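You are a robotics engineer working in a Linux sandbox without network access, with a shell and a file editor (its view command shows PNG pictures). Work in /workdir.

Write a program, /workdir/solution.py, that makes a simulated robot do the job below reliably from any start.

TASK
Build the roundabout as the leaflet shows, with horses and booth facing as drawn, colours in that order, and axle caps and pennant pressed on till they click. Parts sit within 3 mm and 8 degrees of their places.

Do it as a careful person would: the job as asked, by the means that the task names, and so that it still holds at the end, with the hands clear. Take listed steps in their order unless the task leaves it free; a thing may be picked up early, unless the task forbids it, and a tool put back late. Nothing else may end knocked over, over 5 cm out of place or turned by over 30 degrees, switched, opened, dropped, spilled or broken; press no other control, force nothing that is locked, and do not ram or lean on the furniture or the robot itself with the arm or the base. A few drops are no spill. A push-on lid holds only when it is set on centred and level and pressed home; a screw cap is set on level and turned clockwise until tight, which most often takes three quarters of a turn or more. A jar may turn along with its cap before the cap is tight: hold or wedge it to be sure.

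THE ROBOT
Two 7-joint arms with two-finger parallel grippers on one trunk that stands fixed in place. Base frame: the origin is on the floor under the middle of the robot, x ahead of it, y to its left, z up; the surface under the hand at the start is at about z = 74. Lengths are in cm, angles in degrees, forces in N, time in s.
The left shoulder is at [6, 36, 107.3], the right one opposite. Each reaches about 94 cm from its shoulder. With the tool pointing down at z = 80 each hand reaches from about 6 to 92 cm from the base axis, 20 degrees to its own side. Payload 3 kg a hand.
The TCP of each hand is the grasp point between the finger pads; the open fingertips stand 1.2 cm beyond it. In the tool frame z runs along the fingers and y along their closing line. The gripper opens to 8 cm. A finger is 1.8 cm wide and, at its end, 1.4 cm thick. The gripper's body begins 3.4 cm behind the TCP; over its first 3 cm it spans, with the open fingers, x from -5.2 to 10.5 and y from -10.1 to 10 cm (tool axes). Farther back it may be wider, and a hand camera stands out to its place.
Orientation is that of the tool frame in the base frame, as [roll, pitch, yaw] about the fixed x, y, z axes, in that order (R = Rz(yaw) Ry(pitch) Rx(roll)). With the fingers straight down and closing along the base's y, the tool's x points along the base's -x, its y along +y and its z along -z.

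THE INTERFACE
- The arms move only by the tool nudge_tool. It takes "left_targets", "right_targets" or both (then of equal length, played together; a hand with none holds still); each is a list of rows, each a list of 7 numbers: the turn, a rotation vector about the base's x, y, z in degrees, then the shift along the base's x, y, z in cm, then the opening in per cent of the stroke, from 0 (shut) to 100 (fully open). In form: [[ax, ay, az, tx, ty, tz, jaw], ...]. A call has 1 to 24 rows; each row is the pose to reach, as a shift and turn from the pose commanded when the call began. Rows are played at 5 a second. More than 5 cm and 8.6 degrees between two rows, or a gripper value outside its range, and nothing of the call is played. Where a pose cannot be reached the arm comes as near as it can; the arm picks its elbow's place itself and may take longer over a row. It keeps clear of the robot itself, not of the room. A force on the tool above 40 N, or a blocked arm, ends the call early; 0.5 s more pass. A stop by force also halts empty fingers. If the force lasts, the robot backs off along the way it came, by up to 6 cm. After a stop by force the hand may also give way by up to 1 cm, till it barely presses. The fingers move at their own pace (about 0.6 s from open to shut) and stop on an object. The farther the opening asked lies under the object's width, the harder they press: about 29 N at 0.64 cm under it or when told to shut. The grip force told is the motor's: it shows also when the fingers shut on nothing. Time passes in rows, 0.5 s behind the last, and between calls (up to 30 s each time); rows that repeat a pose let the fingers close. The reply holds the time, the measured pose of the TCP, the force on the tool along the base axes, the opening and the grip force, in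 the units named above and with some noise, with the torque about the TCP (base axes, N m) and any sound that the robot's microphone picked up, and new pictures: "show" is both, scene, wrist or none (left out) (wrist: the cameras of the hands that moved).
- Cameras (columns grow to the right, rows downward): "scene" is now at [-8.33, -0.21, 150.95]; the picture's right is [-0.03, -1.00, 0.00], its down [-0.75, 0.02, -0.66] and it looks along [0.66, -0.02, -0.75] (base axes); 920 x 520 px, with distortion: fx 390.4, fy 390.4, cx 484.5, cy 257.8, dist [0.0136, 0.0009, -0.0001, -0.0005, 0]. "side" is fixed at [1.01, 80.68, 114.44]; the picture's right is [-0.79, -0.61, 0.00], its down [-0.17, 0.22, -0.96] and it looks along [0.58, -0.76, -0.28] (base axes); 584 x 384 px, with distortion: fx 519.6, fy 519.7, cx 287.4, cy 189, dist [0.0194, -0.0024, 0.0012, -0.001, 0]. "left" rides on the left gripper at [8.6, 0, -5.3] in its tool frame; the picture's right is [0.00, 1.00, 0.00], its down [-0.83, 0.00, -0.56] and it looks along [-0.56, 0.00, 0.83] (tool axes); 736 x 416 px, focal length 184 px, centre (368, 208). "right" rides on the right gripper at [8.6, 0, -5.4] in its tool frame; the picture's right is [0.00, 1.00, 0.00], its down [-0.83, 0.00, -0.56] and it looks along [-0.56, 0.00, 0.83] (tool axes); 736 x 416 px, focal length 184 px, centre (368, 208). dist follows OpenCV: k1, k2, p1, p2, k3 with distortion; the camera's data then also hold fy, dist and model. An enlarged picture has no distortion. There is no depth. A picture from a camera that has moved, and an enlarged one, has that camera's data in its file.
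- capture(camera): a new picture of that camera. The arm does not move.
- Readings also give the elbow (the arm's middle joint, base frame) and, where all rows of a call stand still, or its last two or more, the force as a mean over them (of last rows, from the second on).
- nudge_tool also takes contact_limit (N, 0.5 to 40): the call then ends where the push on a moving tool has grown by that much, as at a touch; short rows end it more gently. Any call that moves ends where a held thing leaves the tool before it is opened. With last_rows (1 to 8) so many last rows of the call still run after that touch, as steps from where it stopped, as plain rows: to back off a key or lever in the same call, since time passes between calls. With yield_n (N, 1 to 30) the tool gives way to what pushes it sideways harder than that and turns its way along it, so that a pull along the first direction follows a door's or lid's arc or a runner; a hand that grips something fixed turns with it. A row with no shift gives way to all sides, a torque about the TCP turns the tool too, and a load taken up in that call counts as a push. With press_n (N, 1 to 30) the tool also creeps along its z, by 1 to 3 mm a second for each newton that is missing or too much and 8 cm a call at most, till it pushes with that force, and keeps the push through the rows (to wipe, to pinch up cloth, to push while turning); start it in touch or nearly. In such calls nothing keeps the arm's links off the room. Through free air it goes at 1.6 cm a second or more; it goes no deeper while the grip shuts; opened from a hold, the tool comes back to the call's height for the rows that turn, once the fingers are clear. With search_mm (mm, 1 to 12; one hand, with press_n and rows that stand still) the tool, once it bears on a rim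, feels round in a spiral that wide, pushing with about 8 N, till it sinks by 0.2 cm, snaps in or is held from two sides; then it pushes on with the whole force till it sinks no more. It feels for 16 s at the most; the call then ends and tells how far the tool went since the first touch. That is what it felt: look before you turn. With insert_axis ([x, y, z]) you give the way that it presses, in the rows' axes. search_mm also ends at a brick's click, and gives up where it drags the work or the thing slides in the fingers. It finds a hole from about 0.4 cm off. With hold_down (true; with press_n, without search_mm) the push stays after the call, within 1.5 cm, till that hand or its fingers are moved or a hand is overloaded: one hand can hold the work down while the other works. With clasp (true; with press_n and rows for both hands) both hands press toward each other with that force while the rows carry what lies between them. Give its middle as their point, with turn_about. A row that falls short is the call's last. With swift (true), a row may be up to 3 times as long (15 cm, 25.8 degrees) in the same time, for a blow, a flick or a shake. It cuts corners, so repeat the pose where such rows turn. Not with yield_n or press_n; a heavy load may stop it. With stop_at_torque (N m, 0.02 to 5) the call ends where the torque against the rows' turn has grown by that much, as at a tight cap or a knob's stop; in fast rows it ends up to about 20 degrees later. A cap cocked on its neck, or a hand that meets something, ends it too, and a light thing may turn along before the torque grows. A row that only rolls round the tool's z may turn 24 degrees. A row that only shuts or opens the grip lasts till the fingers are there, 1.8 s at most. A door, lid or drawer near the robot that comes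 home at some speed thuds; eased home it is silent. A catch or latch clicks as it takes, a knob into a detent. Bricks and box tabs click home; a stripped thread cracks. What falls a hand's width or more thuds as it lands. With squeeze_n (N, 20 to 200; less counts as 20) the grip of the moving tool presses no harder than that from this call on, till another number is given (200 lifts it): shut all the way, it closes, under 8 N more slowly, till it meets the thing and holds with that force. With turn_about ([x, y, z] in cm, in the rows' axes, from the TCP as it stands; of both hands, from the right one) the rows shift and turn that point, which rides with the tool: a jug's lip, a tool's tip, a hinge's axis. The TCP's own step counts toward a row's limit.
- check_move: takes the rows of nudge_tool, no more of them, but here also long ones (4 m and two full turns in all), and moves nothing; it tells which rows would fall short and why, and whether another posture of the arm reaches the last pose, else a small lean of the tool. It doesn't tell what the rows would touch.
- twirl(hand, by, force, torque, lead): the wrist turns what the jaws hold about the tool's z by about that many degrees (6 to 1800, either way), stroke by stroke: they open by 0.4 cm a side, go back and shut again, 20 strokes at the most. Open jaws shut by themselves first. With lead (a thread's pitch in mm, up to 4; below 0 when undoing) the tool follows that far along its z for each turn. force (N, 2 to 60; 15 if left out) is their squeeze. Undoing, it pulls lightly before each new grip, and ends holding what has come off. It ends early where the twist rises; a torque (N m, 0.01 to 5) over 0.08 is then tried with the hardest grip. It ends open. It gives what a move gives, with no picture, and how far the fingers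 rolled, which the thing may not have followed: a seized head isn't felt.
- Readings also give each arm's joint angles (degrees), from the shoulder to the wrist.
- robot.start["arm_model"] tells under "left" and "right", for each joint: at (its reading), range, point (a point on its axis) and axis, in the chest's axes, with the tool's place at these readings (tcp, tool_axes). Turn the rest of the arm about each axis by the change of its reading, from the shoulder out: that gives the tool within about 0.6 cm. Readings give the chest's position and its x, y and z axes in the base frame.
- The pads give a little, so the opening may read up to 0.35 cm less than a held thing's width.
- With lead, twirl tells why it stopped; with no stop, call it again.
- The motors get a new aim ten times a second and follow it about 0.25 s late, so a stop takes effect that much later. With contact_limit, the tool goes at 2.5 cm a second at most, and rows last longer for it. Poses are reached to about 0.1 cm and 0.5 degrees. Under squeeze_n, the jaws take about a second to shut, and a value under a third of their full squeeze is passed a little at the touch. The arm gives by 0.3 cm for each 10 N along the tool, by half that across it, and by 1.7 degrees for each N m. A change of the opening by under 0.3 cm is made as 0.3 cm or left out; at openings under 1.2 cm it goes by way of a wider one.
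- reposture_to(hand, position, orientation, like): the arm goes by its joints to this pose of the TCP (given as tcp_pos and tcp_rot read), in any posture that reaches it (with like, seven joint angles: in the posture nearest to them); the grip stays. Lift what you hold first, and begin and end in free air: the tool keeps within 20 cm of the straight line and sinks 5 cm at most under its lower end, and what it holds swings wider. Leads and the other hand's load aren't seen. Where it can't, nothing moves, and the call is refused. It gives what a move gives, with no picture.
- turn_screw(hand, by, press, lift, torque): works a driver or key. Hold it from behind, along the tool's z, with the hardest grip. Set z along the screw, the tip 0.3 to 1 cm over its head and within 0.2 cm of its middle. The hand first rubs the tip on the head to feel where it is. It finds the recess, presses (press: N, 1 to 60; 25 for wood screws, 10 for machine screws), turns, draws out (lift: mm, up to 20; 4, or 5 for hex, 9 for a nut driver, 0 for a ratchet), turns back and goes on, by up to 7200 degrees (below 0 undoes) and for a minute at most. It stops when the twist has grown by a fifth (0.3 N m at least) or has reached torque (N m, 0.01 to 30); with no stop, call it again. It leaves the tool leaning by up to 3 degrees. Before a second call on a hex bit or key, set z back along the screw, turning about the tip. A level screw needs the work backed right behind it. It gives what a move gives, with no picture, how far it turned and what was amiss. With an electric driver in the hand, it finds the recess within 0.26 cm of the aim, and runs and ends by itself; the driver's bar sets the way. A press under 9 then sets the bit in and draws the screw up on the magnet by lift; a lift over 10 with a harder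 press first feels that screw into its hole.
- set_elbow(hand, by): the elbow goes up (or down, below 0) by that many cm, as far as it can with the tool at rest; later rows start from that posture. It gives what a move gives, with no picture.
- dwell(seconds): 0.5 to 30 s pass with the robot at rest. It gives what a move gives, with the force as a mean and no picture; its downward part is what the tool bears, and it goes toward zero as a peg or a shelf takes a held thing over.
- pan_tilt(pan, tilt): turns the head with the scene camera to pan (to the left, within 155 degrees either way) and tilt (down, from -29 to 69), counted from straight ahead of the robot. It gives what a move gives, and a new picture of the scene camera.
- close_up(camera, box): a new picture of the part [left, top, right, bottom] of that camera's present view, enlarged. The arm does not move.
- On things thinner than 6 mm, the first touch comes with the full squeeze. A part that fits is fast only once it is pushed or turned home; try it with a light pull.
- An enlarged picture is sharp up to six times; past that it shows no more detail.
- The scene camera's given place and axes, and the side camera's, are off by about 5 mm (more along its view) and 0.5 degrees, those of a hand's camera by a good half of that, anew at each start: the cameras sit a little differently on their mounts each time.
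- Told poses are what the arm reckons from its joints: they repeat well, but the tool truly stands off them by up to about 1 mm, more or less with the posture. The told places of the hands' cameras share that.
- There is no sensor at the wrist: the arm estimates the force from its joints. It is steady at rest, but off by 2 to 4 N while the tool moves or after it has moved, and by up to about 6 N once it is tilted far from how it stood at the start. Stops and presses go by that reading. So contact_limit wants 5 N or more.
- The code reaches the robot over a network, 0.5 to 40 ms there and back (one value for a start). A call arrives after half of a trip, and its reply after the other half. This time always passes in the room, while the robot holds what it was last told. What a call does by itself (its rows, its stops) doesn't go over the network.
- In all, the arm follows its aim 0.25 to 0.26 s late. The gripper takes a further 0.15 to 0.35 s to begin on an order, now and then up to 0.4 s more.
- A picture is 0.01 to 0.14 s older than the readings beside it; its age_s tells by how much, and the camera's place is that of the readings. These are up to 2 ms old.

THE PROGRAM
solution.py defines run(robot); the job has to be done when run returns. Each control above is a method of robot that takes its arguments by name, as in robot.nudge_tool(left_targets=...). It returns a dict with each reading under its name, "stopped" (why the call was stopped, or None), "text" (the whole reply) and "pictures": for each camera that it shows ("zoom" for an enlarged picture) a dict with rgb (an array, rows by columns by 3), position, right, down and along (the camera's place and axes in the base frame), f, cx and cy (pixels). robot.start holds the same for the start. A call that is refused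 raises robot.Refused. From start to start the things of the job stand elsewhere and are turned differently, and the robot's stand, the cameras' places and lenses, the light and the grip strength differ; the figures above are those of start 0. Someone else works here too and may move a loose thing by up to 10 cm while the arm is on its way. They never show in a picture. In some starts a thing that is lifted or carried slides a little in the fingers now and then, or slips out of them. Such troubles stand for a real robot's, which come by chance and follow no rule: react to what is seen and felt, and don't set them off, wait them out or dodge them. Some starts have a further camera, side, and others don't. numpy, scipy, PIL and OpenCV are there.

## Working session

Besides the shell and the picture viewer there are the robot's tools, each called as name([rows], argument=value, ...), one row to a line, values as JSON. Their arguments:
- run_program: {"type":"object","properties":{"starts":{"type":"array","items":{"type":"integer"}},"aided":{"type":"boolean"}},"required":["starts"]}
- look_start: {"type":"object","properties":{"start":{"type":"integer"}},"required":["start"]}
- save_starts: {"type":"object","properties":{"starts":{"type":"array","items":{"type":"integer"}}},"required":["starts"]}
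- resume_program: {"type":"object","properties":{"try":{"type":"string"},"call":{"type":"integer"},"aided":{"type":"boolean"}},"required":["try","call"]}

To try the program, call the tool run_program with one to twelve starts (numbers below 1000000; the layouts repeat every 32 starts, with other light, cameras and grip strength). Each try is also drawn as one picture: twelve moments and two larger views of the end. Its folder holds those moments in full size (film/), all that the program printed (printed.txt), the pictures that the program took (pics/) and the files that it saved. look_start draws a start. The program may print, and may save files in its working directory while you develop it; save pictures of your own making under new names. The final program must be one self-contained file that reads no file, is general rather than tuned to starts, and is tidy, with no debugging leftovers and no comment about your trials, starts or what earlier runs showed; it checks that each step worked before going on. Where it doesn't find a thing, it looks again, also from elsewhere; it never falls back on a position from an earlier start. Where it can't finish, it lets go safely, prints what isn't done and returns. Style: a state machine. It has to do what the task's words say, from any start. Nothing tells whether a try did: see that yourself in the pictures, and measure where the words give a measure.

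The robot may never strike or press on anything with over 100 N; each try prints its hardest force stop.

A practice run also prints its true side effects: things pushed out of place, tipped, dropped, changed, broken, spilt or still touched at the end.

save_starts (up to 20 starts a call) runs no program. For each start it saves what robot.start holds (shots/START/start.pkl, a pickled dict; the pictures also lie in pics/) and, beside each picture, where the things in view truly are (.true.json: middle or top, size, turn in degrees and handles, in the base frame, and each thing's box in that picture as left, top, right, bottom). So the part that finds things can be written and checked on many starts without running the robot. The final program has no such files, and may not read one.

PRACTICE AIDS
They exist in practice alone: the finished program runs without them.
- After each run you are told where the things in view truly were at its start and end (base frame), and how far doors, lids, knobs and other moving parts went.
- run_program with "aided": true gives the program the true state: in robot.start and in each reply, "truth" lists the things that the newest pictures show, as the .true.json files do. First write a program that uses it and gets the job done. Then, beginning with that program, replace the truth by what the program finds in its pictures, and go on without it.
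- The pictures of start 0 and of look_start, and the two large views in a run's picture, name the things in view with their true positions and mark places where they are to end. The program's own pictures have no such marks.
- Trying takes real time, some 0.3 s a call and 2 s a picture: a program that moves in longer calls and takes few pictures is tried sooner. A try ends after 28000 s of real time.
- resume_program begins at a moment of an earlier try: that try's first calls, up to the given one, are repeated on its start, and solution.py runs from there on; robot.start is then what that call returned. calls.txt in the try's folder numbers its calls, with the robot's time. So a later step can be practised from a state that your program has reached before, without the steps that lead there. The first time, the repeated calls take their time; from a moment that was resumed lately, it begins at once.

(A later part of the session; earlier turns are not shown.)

View /workdir/dev/s1.png

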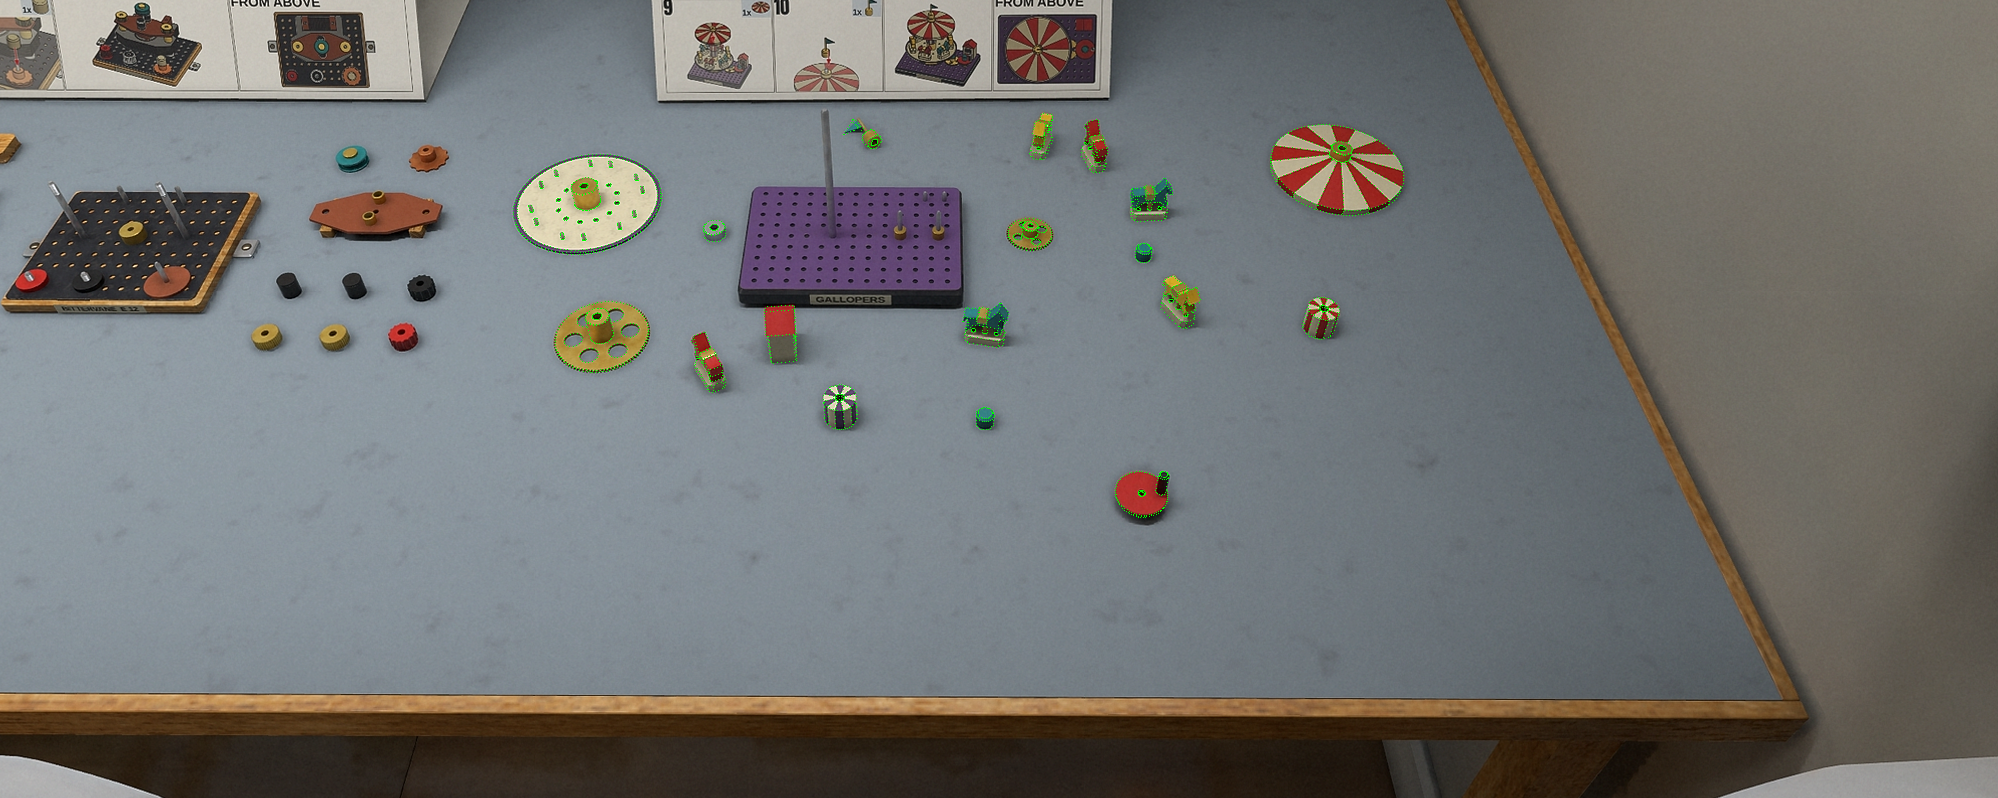

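```bash
cd /workdir; ls; ls dev dev/src; wc -l dev/src/*; cat dev/build.sh; cat dev/env.py; cat dev/src/a_geometry.py
```

```text
dev
pics
runs
shots
solution.py
start0
dev:
base_fit.pkl
build.sh
cal0.pkl
cal9.pkl
dbg.py
dims.py
env.py
horse.pkl
kin0.py
lib0.py
m0.png
m1.png
m2.png
m3.png
mont.py
pan0.png
pan1.png
pan2.png
s1.png
s2.png
s3.png
sheet.py
src
t1.py
t10.py
t11.py
t12.py
t13.py
t14.py
t15.py
t2.py
t3.py
t4.py
t5.py
t6.py
t7.py
t8.py
t9.py
v1.py
x_collect.py
x_probe.py

dev/src:
a_geometry.py
b_parts.py
c_fit.py
d_scene.py
e_find.py
f_arm.py
  190 dev/src/a_geometry.py
  150 dev/src/b_parts.py
  254 dev/src/c_fit.py
   23 dev/src/d_scene.py
  140 dev/src/e_find.py
  153 dev/src/f_arm.py
  910 total
#!/bin/bash
# usage: build.sh [extra files...]
cd /workdir/dev; cat src/[a-x]_*.py "$@" > ../solution.py
import glob as _g
for _f in sorted(_g.glob('/workdir/dev/src/[a-x]_*.py'))+['/workdir/dev/dbg.py']:
    exec(compile(open(_f).read(),_f,'exec'))
import functools
import itertools
from dataclasses import dataclass, field

import cv2
import numpy as np
from scipy.spatial.transform import Rotation

X, Y, Z = np.eye(3)


# ---------------------------------------------------------------------------------------------
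# Poses (4 x 4 matrices; cm and degrees)
# ---------------------------------------------------------------------------------------------

def pose(rotation, position):
    matrix = np.eye(4)
    matrix[:3, :3], matrix[:3, 3] = rotation, position
    return matrix


def shift(x=0.0, y=0.0, z=0.0):
    return pose(np.eye(3), (x, y, z))


def turn(axis, degrees=1.0):
    return pose(cv2.Rodrigues(np.radians(np.asarray(axis, float) * degrees))[0], (0, 0, 0))


def inverse(matrix):
    return pose(matrix[:3, :3].T, -matrix[:3, :3].T @ matrix[:3, 3])


def carry(matrix, points):
    return np.asarray(points) @ matrix[:3, :3].T + matrix[:3, 3]


def nudged(matrix, step):
    """The pose shifted by step[:3] and turned about its own origin by step[3:], in outer axes."""
    return pose(turn(step[3:])[:3, :3] @ matrix[:3, :3], matrix[:3, 3] + step[:3])


def difference(start, end):
    """The step that nudges the one pose into the other."""
    spin = Rotation.from_matrix(end[:3, :3] @ start[:3, :3].T).as_rotvec(degrees=True)
    return np.concatenate([end[:3, 3] - start[:3, 3], spin])


def length(vector):
    return np.linalg.norm(vector, axis=-1)


def unit(vector):
    return vector / np.maximum(length(vector), 1e-12)[..., None]


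def heading(vector):
    return np.degrees(np.arctan2(vector[1], vector[0]))


def wrapped(degrees, period=360.0):
    return (degrees + period / 2) % period - period / 2


def tilt(matrix):
    """The angle between a pose's z axis and the vertical."""
    return np.degrees(np.arccos(np.clip(matrix[2, 2], -1, 1)))


# ---------------------------------------------------------------------------------------------
# Meshes
# ---------------------------------------------------------------------------------------------

RED, TEAL, GOLD, PURPLE, CREAM, GREY = range(6)


def lathe(profile, colours, at=(0.0, 0.0), sides=24):
    """A solid turned from a closed (radius, height) profile that runs outward along its foot.

    There is one colour for all, or one for each stretch of the profile; a tuple gives stripes."""
    angles = np.arange(sides) * 2 * np.pi / sides
    vertices = [(at[0] + max(r, 1e-3) * np.cos(a), at[1] + max(r, 1e-3) * np.sin(a), z)
                for r, z in profile for a in angles]
    faces = []
    for low in range(len(profile)):
        high = (low + 1) % len(profile)
        colour = colours[low] if isinstance(colours, list) else colours
        stripes = colour if isinstance(colour, tuple) else (colour,)
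        for side in range(sides):
            following = (side + 1) % sides
            corners = [low * sides + side, low * sides + following,
                       high * sides + following, high * sides + side]
            faces.append((corners, stripes[side * len(stripes) // sides]))
    return np.array(vertices), faces


def prism(outline, low, high, colour, frame=np.eye(4)):
    """A solid drawn out along the frame's z from an anticlockwise outline."""
    count = len(outline)
    vertices = carry(frame, [(x, y, z) for z in (low, high) for x, y in outline])
    faces = [(list(range(count))[::-1], colour), (list(range(count, 2 * count)), colour)]
    faces += [([i, (i + 1) % count, count + (i + 1) % count, count + i], colour)
              for i in range(count)]
    return vertices, faces


def rectangle(half_x, half_y, corner=0.0, steps=1, at=(0.0, 0.0)):
    """An outline with square, cut (one step) or rounded corners."""
    angles = np.linspace(0, np.pi / 2, steps + 1) if corner else [0.0]
    return [(at[0] + sx * (half_x - corner) + corner * np.cos(a + quarter * np.pi / 2),
             at[1] + sy * (half_y - corner) + corner * np.sin(a + quarter * np.pi / 2))
            for quarter, (sx, sy) in enumerate(((1, 1), (-1, 1), (-1, -1), (1, -1)))
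            for a in angles]


def circle(radius, at=(0.0, 0.0), sides=12):
    return [(at[0] + radius * np.cos(a), at[1] + radius * np.sin(a))
            for a in np.arange(sides) * 2 * np.pi / sides]


def patch(outline, height, colour, frame=np.eye(4)):
    """A flat mark, such as the mouth of a hole, that faces along the frame's z."""
    return (carry(frame, [(x, y, height + 0.002) for x, y in outline]),
            [(list(range(len(outline))), colour)])


def triangulate(points, normal):
    """Index triples that fill a flat polygon, by clipping its ears."""
    left, triangles = list(range(len(points))), []
    while len(left) > 4 or (len(left) == 4 and len(points) > 4):
        for k in range(len(left)):
            ear = [left[k - 1], left[k], left[(k + 1) % len(left)]]
            corners = points[ear]
            inward = np.cross(normal, np.roll(corners, -1, axis=0) - corners)
            others = points[[i for i in left if i not in ear]]
            inside = (((others[:, None] - corners) * inward).sum(-1) > 0).all(1)
            if (corners[2] - corners[0]) @ inward[0] > 0 and not inside.any():
                break
        triangles.append(ear)
        left.pop(k)
    return triangles + [[left[0], left[i], left[i + 1]] for i in range(1, len(left) - 1)]


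class Mesh:
    """Coloured triangles, and the edges between them that can show in a picture."""

    def __init__(self, *solids):
        triangles, colours, edges = [], [], []
        for vertices, faces in solids:
            sides = {}
            for corners, colour in faces:
                points = vertices[corners]
                normal = unit(np.cross(points, np.roll(points, -1, axis=0)).sum(0))
                for triple in triangulate(points, normal):
                    triangles.append(points[triple])
                    colours.append(colour)
                for pair in zip(corners, corners[1:] + corners[:1]):
                    sides.setdefault(tuple(sorted(pair)), []).append((normal, colour))
            for (a, b), meeting in sides.items():
                (first, colour), (second, other) = meeting[0], meeting[-1]
                sharp = len(meeting) == 1 or colour != other or first @ second < 0.8
                edges.append(np.concatenate([vertices[a], vertices[b], first, second, [sharp]]))
        triangles, edges = np.array(triangles), np.array(edges)
        areas = length(np.cross(triangles[:, 1] - triangles[:, 0], triangles[:, 2] - triangles[:, 0]))
        self.triangles, self.colours = triangles[areas > 1e-3], np.array(colours)[areas > 1e-3]
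        self.starts, self.ends = edges[:, 0:3], edges[:, 3:6]
        self.normals, self.sharp = (edges[:, 6:9], edges[:, 9:12]), edges[:, 12] > 0
        self.vertices = np.unique(self.triangles.reshape(-1, 3).round(3), axis=0)
        self.middle = (self.vertices.min(0) + self.vertices.max(0)) / 2
        self.radius = length(self.vertices - self.middle).max()


def cast(triangles, rays):
    """Along each ray from the origin: how many ray lengths to the first triangle, and which."""
    a, b, c = triangles.transpose(1, 0, 2)
    normals = np.cross(b - a, c - a)
    offsets = (normals * a).sum(1)
    facing = np.flatnonzero(offsets < 0)
    depth, which = np.full(len(rays), np.inf), np.full(len(rays), -1)
    a, b, c = a[facing], b[facing], c[facing]
    single = rays.astype(np.float32)
    inside = np.ones((len(rays), len(facing)), bool)
    for first, second in ((a, b), (b, c), (c, a)):
        inside &= single @ np.cross(first, second).astype(np.float32).T <= 0
    ray, face = np.nonzero(inside)
    face = facing[face]
    reach = offsets[face] / np.minimum((normals[face] * rays[ray]).sum(1), -1e-12)
    order = np.argsort(-reach)
    depth[ray[order]], which[ray[order]] = reach[order], face[order]
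    return depth, which
```

```bash
cd /workdir; cat dev/src/b_parts.py; cat dev/src/d_scene.py; cat dev/src/f_arm.py
```

```text
# ---------------------------------------------------------------------------------------------
# The kit. A part's origin is the middle of its foot. The base's origin is the foot of the mast,
# with x to the right and y to the back as the leaflet draws it.
# ---------------------------------------------------------------------------------------------

TABLE_HEIGHT = 74.0
PLATE_HEIGHT, MAST_HEIGHT, AXLE_HEIGHT, PIN_HEIGHT = 2.0, 13.0, 2.8, 0.9
IDLER_AXLE, CRANK_AXLE, BOOTH_PLACE = (5.5, 0.0), (8.6, 0.0), (8.3, 4.4)
DECK_FLOOR, HORSE_RING = 0.2, 4.6
FRONT = turn(X, 90)


def polar(radius, degrees):
    return radius * np.cos(np.radians(degrees)), radius * np.sin(np.radians(degrees))


def hub(radius, bore, low, high, colour=GOLD, at=(0.0, 0.0)):
    return lathe([(bore, low), (radius, low), (radius, high - 0.045), (radius - 0.045, high),
                  (bore, high)], colour, at)


def pin(radius, low, high, at, colour=GREY):
    return lathe([(0, low), (radius, low), (radius, high - 0.17), (radius / 2, high), (0, high)],
                 colour, at, 12)


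def base_mesh():
    outline = rectangle(8.69, 6.0, 0.5, 3, at=(1.7, 0.0))
    holes = [(1.7 + 1.27 * i, 1.27 * j) for i in range(-6, 7) for j in range(-4, 5)
             if j or i not in (-2, -1, 3, 5, 6)]
    return Mesh(prism(outline, -PLATE_HEIGHT, -0.004, GREY), patch(outline, -0.004, PURPLE),
                *(patch(circle(0.21, at, 10), 0, GREY) for at in holes),
                pin(0.3, 0, MAST_HEIGHT, (0, 0)),
                *(hub(0.49, 0.2, 0, 0.78, at=at) for at in (IDLER_AXLE, CRANK_AXLE)),
                *(pin(0.2, 0.78, AXLE_HEIGHT, at) for at in (IDLER_AXLE, CRANK_AXLE)),
                *(pin(0.2, 0, PIN_HEIGHT, np.add(BOOTH_PLACE, (x, 0))) for x in (-0.8, 0.8)))


def gear_mesh(radius, hub_radius, bore, height, holes, hole_radius, hole_ring):
    disc = lathe([(hub_radius, 0), (radius, 0), (radius, 0.24), (hub_radius, 0.24)], GOLD, sides=36)
    return Mesh(disc, hub(hub_radius, bore, 0, height),
                *(patch(circle(hole_radius, polar(hole_ring, 360 * k / holes), 16), 0.24, GREY)
                  for k in range(holes)))


def deck_mesh():
    floor = lathe([(1.1, 0), (6.2, 0), (6.2, DECK_FLOOR), (5.89, DECK_FLOOR), (1.1, DECK_FLOOR)],
                  [PURPLE, PURPLE, PURPLE, CREAM, CREAM], sides=60)
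    pins = [carry(turn(Z, 60 * k), (x, -HORSE_RING, 0))[:2] for k in range(6) for x in (-0.9, 0.9)]
    return Mesh(floor, hub(1.1, 0.35, 0, 2.0), *(pin(0.15, DECK_FLOOR, PIN_HEIGHT, at) for at in pins),
                *(patch(circle(0.22, polar(2.54, 30 * k), 10), DECK_FLOOR, GREY) for k in range(12)))


def horse_mesh(colour):
    body = [(-1.48, 1.21), (-1.3, 1.19), (-0.81, 1.92), (0.62, 1.93), (1.12, 1.62), (1.0, 1.29),
            (1.22, 1.2), (1.39, 1.69), (1.01, 2.08), (1.12, 2.9), (1.52, 2.7), (1.68, 2.81),
            (1.14, 3.53), (1.05, 3.84), (0.85, 3.55), (0.28, 2.74), (-0.74, 2.73), (-1.24, 2.62),
            (-1.62, 2.73), (-1.69, 1.99), (-1.35, 2.5), (-1.16, 2.04)]
    saddle = rectangle(0.39, 0.355, 0.1, at=(-0.21, 2.55))
    return Mesh(prism(rectangle(1.505, 0.705, 0.305), 0, 0.75, CREAM),
                *(patch(circle(0.185, (x, 0)), 0.75, GREY) for x in (-0.9, 0.9)),
                prism(circle(0.187), 0.75, 1.92, GOLD), prism(body, -0.495, 0.495, colour, FRONT),
                prism(saddle, -0.53, 0.53, GOLD, FRONT))


def booth_mesh():
    return Mesh(prism(rectangle(1.4, 1.0, 0.1), 0, 3.2, CREAM),
                prism([(-1.5, 3.2), (1.5, 3.2), (0, 4.28)], -1.1, 1.1, RED, FRONT),
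                patch(rectangle(0.95, 0.54, 0.25, 2, at=(0, 2.17)), 1.0, GREY, FRONT),
                patch(rectangle(1.0, 0.44, at=(0, 0.86)), 1.0, RED, FRONT))


def crank_mesh():
    return Mesh(lathe([(0.25, 0.88), (1.8, 0.88), (1.8, 1.07), (0.25, 1.07)], RED, sides=32),
                lathe([(0.25, 0), (1.26, 0), (1.26, 0.88), (0.25, 0.88)], GREY),
                lathe([(0, 1.07), (0.345, 1.07), (0.345, 2.88), (0.25, 2.98), (0, 2.98)], GREY, (1.345, 0), 16))


def drum_mesh(colour):
    return Mesh(lathe([(0.33, 0), (1.2, 0), (1.2, 2.19), (0.33, 2.19)], (colour, CREAM) * 6))


def canopy_mesh():
    return Mesh(lathe([(0.9, 0), (5.71, 0), (5.71, 0.57), (0.9, 1.8)], (RED, CREAM) * 8, sides=48),
                hub(0.9, 0.34, 1.6, 2.65))


def cap_mesh():
    return Mesh(lathe([(0, 0.85), (0.24, 0.85), (0.24, 0), (0.65, 0), (0.65, 0.93), (0.5, 1.1), (0, 1.1)], TEAL))


def pennant_mesh():
    knob = [(0, 0.83), (0.35, 0.83), (0.35, 0), (0.695, 0), (0.695, 0.99), (0, 0.99)]
    return Mesh(lathe(knob, GOLD), prism(circle(0.123), 0.99, 3.68, GOLD),
                prism([(0.12, 2.55), (1.7, 3.11), (0.12, 3.63)], -0.02, 0.02, TEAL, FRONT))


@dataclass(eq=False)
class Kind:
    """A kind of part: its looks, the ways it can lie and the ways it can be held."""
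    name: str
    mesh: Mesh
    colour: int             # the colour that it is first looked for by
    patch_size: tuple       # between what widths (cm) a square of that patch's area lies
    period: float           # the turn after which it looks the same; 0 for any turn
    pinches: list           # a point, a closing line and a width each
    downs: tuple = ()       # its own directions, other than its foot, that can point down at rest

    def rests(self):
        """Its poses on a level top: upright first."""
        rests = [np.eye(4)]
        for down in self.downs:
            lying = pose(Rotation.align_vectors([-Z], [unit(np.array(down, float))])[0].as_matrix(), (0, 0, 0))
            rests.append(shift(z=-carry(lying, self.mesh.vertices)[:, 2].min()) @ lying)
        return rests


def round_pinches(height, width, angles=range(0, 180, 15)):
    return [((0, 0, height), (*polar(1, angle), 0), width) for angle in angles]


def horse_kind(name, colour):
    return Kind(name, horse_mesh(colour), colour, (0.8, 3.2), 360, [((0, 0, 2.4), Y, 1.05), ((0, 0, 0.4), X, 3.0)],
                ((0, 1, 0.08), (0, -1, 0.08)))


def drum_kind(name, colour):
    return Kind(name, drum_mesh(colour), colour, (0.7, 3.0), 60, round_pinches(1.45, 2.4), (X,))


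BASE = base_mesh()
BOOTH = Kind("pay booth", booth_mesh(), RED, (1.0, 4.0), 360, [((0, 0, 2.3), Y, 2.0), ((0, 0, 2.3), X, 2.8)],
             ((0, 1, -0.03), (0, -1, -0.03), (1, 0, -0.03), (-1, 0, -0.03)))
COLLAR = Kind("thrust collar", Mesh(hub(0.9, 0.35, 0, 0.8, GREY)), GREY, (0.2, 1.8), 0, round_pinches(0.55, 1.8), (X,))
GEAR = Kind("large gear", gear_mesh(3.54, 0.9, 0.35, 2.4, 6, 0.715, 2.165), GOLD, (3.5, 7.0), 60, round_pinches(1.7, 1.8))
IDLER = Kind("idler gear", gear_mesh(1.82, 0.65, 0.24, 1.1, 4, 0.373, 1.14), GOLD, (1.6, 4.2), 90, round_pinches(0.8, 1.3))
CRANK = Kind("crank wheel", crank_mesh(), RED, (1.6, 4.0), 360, round_pinches(0.97, 3.6))
CAP = Kind("axle cap", cap_mesh(), TEAL, (0.7, 2.0), 0, round_pinches(0.6, 1.3), (X, Z))
DECK = Kind("deck", deck_mesh(), GOLD, (1.5, 3.5), 60, round_pinches(1.4, 2.2))
RED_HORSE = horse_kind("red horse", RED)
TEAL_HORSE = horse_kind("teal horse", TEAL)
YELLOW_HORSE = horse_kind("yellow horse", GOLD)
PURPLE_DRUM = drum_kind("purple drum", PURPLE)
RED_DRUM = drum_kind("red drum", RED)
CANOPY = Kind("canopy", canopy_mesh(), GOLD, (0.9, 2.6), 45, round_pinches(2.35, 1.8))
PENNANT = Kind("pennant", pennant_mesh(), GOLD, (0.8, 2.2), 360, round_pinches(0.6, 1.4, range(0, 180, 15)),
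               ((0.41, 0.91, 0), (0.41, -0.91, 0)))


def scene_view(robot):
    """The table as the head sees it, put together from enlarged pictures."""
    wide = robot.pan_tilt(pan=0, tilt=45)["pictures"]["scene"]
    camera, zoom = told_camera(wide), 3.6
    whole = View(wide, camera)
    corners = whole.project([(x, y, TABLE_HEIGHT) for x in (24, 104) for y in (-62, 54)])
    low, high = np.maximum(corners.min(0), 0), np.minimum(corners.max(0), whole.size)
    centre = (whole.centre - low) * zoom
    size = ((high - low) * zoom).astype(int)
    rgb, tile = np.zeros((size[1], size[0], 3), np.uint8), whole.size / zoom
    counts = np.ceil((high - low + 8) / (tile - 8)).astype(int)
    for corner in itertools.product(*map(np.linspace, low - 4, high + 4 - tile, counts)):
        corner = np.clip(corner, 0, whole.size - tile)
        box = [int(round(edge)) for edge in (*corner, *(corner + tile))]
        piece = View(robot.close_up(camera="scene", box=box)["pictures"]["zoom"], camera)
        ratio = whole.focal * zoom / piece.focal
        warp = np.column_stack([ratio * np.eye(2), centre - ratio * piece.centre])
        cv2.warpAffine(piece.rgb, warp, tuple(size), rgb, cv2.INTER_CUBIC, cv2.BORDER_TRANSPARENT)
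    view = View(dict(rgb=rgb, f=whole.focal * zoom, cx=centre[0] + 0.5, cy=centre[1] + 0.5), camera)
    view.table_hue = view.commonest_hue()
    return view


# ---------------------------------------------------------------------------------------------
# Arms
# ---------------------------------------------------------------------------------------------

STROKE = 8.0
FINGERS_DOWN = turn(Y, 180)


def hand_pose(position, yaw=0.0, lean=0.0):
    """Fingers down, the camera looking toward the yaw; a lean over zero lowers the camera."""
    return shift(*position) @ turn(Z, yaw) @ turn(Y, -lean) @ FINGERS_DOWN


def hand_yaw(tool):
    return heading(tool[:3, 1]) - 90.0


class Kinematics:
    """The arm's joints as robot.start tells them; works on many postures at once."""

    def __init__(self, start, side):
        model = start["arm_model"][side]
        chest = pose(np.array(start["chest axes"]).T, start["chest position"])
        self.points = carry(chest, model["point"])
        self.axes = unit(np.array(model["axis"]) @ chest[:3, :3].T)
        self.tool = chest @ pose(np.array(model["tool_axes"]).T, model["tcp"])
        self.told, self.limits = np.array(model["at"]), np.array(model["range"])
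        self.shoulder = self.points[0]
        self.sense = np.sign(self.axes[0, 2])

    def forward(self, joints):
        """The tool's pose, and a point and the axis of each joint."""
        frame = np.tile(np.eye(4), (len(joints), 1, 1))
        points, axes = [], []
        for point, axis, angle in zip(self.points, self.axes, np.radians(joints - self.told).T):
            points.append(frame[:, :3, :3] @ point + frame[:, :3, 3])
            axes.append(frame[:, :3, :3] @ axis)
            step = np.tile(np.eye(4), (len(joints), 1, 1))
            step[:, :3, :3] = Rotation.from_rotvec(angle[:, None] * axis).as_matrix()
            step[:, :3, 3] = point - step[:, :3, :3] @ point
            frame = frame @ step
        return frame @ self.tool, np.stack(points, 1), np.stack(axes, 1)

    def bearing(self, position):
        return heading((np.asarray(position) - self.shoulder).T)

    def wrist_turn(self, tool):
        """The hand's yaw, counted on the branch that the last joint's range allows."""
        middle = self.bearing(tool[:3, 3]) - self.sense * self.limits[6].mean()
        return middle + wrapped(hand_yaw(tool) - middle)

    def seed(self, tool):
        """The plain posture, elbow up, from which a pose is sought."""
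        bearing = self.bearing(tool[:3, 3] - WRIST_LENGTH * tool[:3, 2])
        swing = self.sense * bearing / 2
        return [swing, 15, swing, 115, 0, 45, self.sense * (bearing - self.wrist_turn(tool))]

    def solve(self, tools, seeds=None, rounds=14):
        """Joint angles for the poses, and by how much each pose is missed."""
        tools = np.array(tools)
        joints = np.array([self.seed(tool) for tool in tools] if seeds is None else seeds, float)
        for _ in range(rounds):
            reached, points, axes = self.forward(joints)
            spin = Rotation.from_matrix(tools[:, :3, :3] @ reached[:, :3, :3].transpose(0, 2, 1))
            miss = np.concatenate([tools[:, :3, 3] - reached[:, :3, 3], 20 * spin.as_rotvec()], 1)
            slopes = np.concatenate([np.cross(axes, reached[:, None, :3, 3] - points), 20 * axes], 2)
            gram = slopes.transpose(0, 2, 1) @ slopes + 2.0 * np.eye(6)
            step = np.degrees(slopes @ np.linalg.solve(gram, miss[..., None]))[..., 0]
            joints += step / np.maximum(1, np.abs(step).max(1, keepdims=True) / 20)
        return joints, length(miss)


WRIST_LENGTH = 20.7


class Arm:
    """One arm with its gripper and its hand camera."""

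    def __init__(self, robot, side):
        self.robot, self.side = robot, side
        self.kinematics = Kinematics(robot.start, side)
        self.jaw = STROKE
        self.read(robot.start)
        self.told_mount = inverse(self.tool) @ told_camera(robot.start["pictures"][side])
        self.mount = self.told_mount
        self.table_hue = None

    def read(self, reply):
        side = self.side
        spin = Rotation.from_euler("xyz", reply[f"{side}_tcp_rot"], degrees=True)
        self.tool = pose(spin.as_matrix(), reply[f"{side}_tcp_pos"])
        self.joints = np.array(reply[f"{side}_joint angles"])
        self.opening = reply[f"{side}_opening"]
        self.force = np.array(reply[f"{side}_force"])
        self.stopped, self.text = reply["stopped"], reply["text"]

    def between(self, start, end, fractions):
        """Poses on the straight way between two, the wrist turning the way that it can."""
        yaws = [self.kinematics.wrist_turn(tool) for tool in (start, end)]
        first, last = (turn(Z, -yaw) @ pose(tool[:3, :3], (0, 0, 0))
                       for yaw, tool in zip(yaws, (start, end)))
        lean = difference(first, last)
        return [shift(*(start[:3, 3] + f * (end[:3, 3] - start[:3, 3])))
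                @ turn(Z, yaws[0] + f * (yaws[1] - yaws[0])) @ nudged(first, f * lean)
                for f in fractions]

    def steps(self, start, end, stride):
        """The way between two poses, cut into steps that a row may take."""
        fine = [start] + self.between(start, end, np.linspace(0, 1, 5)[1:])
        spin = 4 * max(length(difference(a, b)[3:]) for a, b in zip(fine, fine[1:]))
        count = int(np.ceil(max(length(end[:3, 3] - start[:3, 3]) / stride, spin / 8.0, 1e-3)))
        return self.between(start, end, np.arange(1, count + 1) / count)

    def move(self, *waypoints, jaw=None, stride=4.5, rest=1, **options):
        """Goes through the poses and rests for some rows; tells whether it got there."""
        self.jaw = self.jaw if jaw is None else float(np.clip(jaw, 0, STROKE))
        way = [self.tool]
        for waypoint in waypoints:
            way += self.steps(way[-1], waypoint, stride)
        way = way[1:] + way[-1:] * rest
        while way:
            count = min(len(way), 24, *(i for i, tool in enumerate(way)
                                        if length(difference(self.tool, tool)[3:]) > 150), 24)
            batch, way = way[:max(count, 1)], way[max(count, 1):]
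            rows = [[*map(float, np.roll(difference(self.tool, tool), 3)), 100 * self.jaw / STROKE]
                    for tool in batch]
            self.read(self.robot.nudge_tool(**{f"{self.side}_targets": rows}, **options))
            if self.stopped or length(difference(self.tool, batch[-1]) * (1, 1, 1, .2, .2, .2)) > 0.45:
                return False
        return True

    def look(self, points=None, margin=0.0):
        """A picture of the hand camera, enlarged so that it just shows the points."""
        if points is None:
            picture = self.robot.capture(camera=self.side)["pictures"][self.side]
        else:
            whole = View(self.robot.start["pictures"][self.side], self.tool @ self.mount)
            box = zoom_box(whole, points, margin)
            picture = self.robot.close_up(camera=self.side, box=box)["pictures"]["zoom"]
        tool = told_camera(picture) @ inverse(self.told_mount)
        return View(picture, tool @ self.mount, self.table_hue, tool)


def zoom_box(view, points, margin):
    """The part of a view, of the view's own shape, that holds the points and a margin (cm)."""
    local = carry(inverse(view.camera), np.reshape(points, (-1, 3)))
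    pixels, border = view.pixels(local), margin * view.focal / np.maximum(local[:, 2:], 1)
    low, high = (np.clip(edge, 0, view.size) for edge in ((pixels - border).min(0), (pixels + border).max(0)))
    half = view.size / 2 * np.clip(((high - low) / view.size).max(), 1 / 6, 1)
    middle = np.clip((low + high) / 2, half, view.size - half)
    return [int(round(edge)) for edge in (*(middle - half), *(middle + half))]
```

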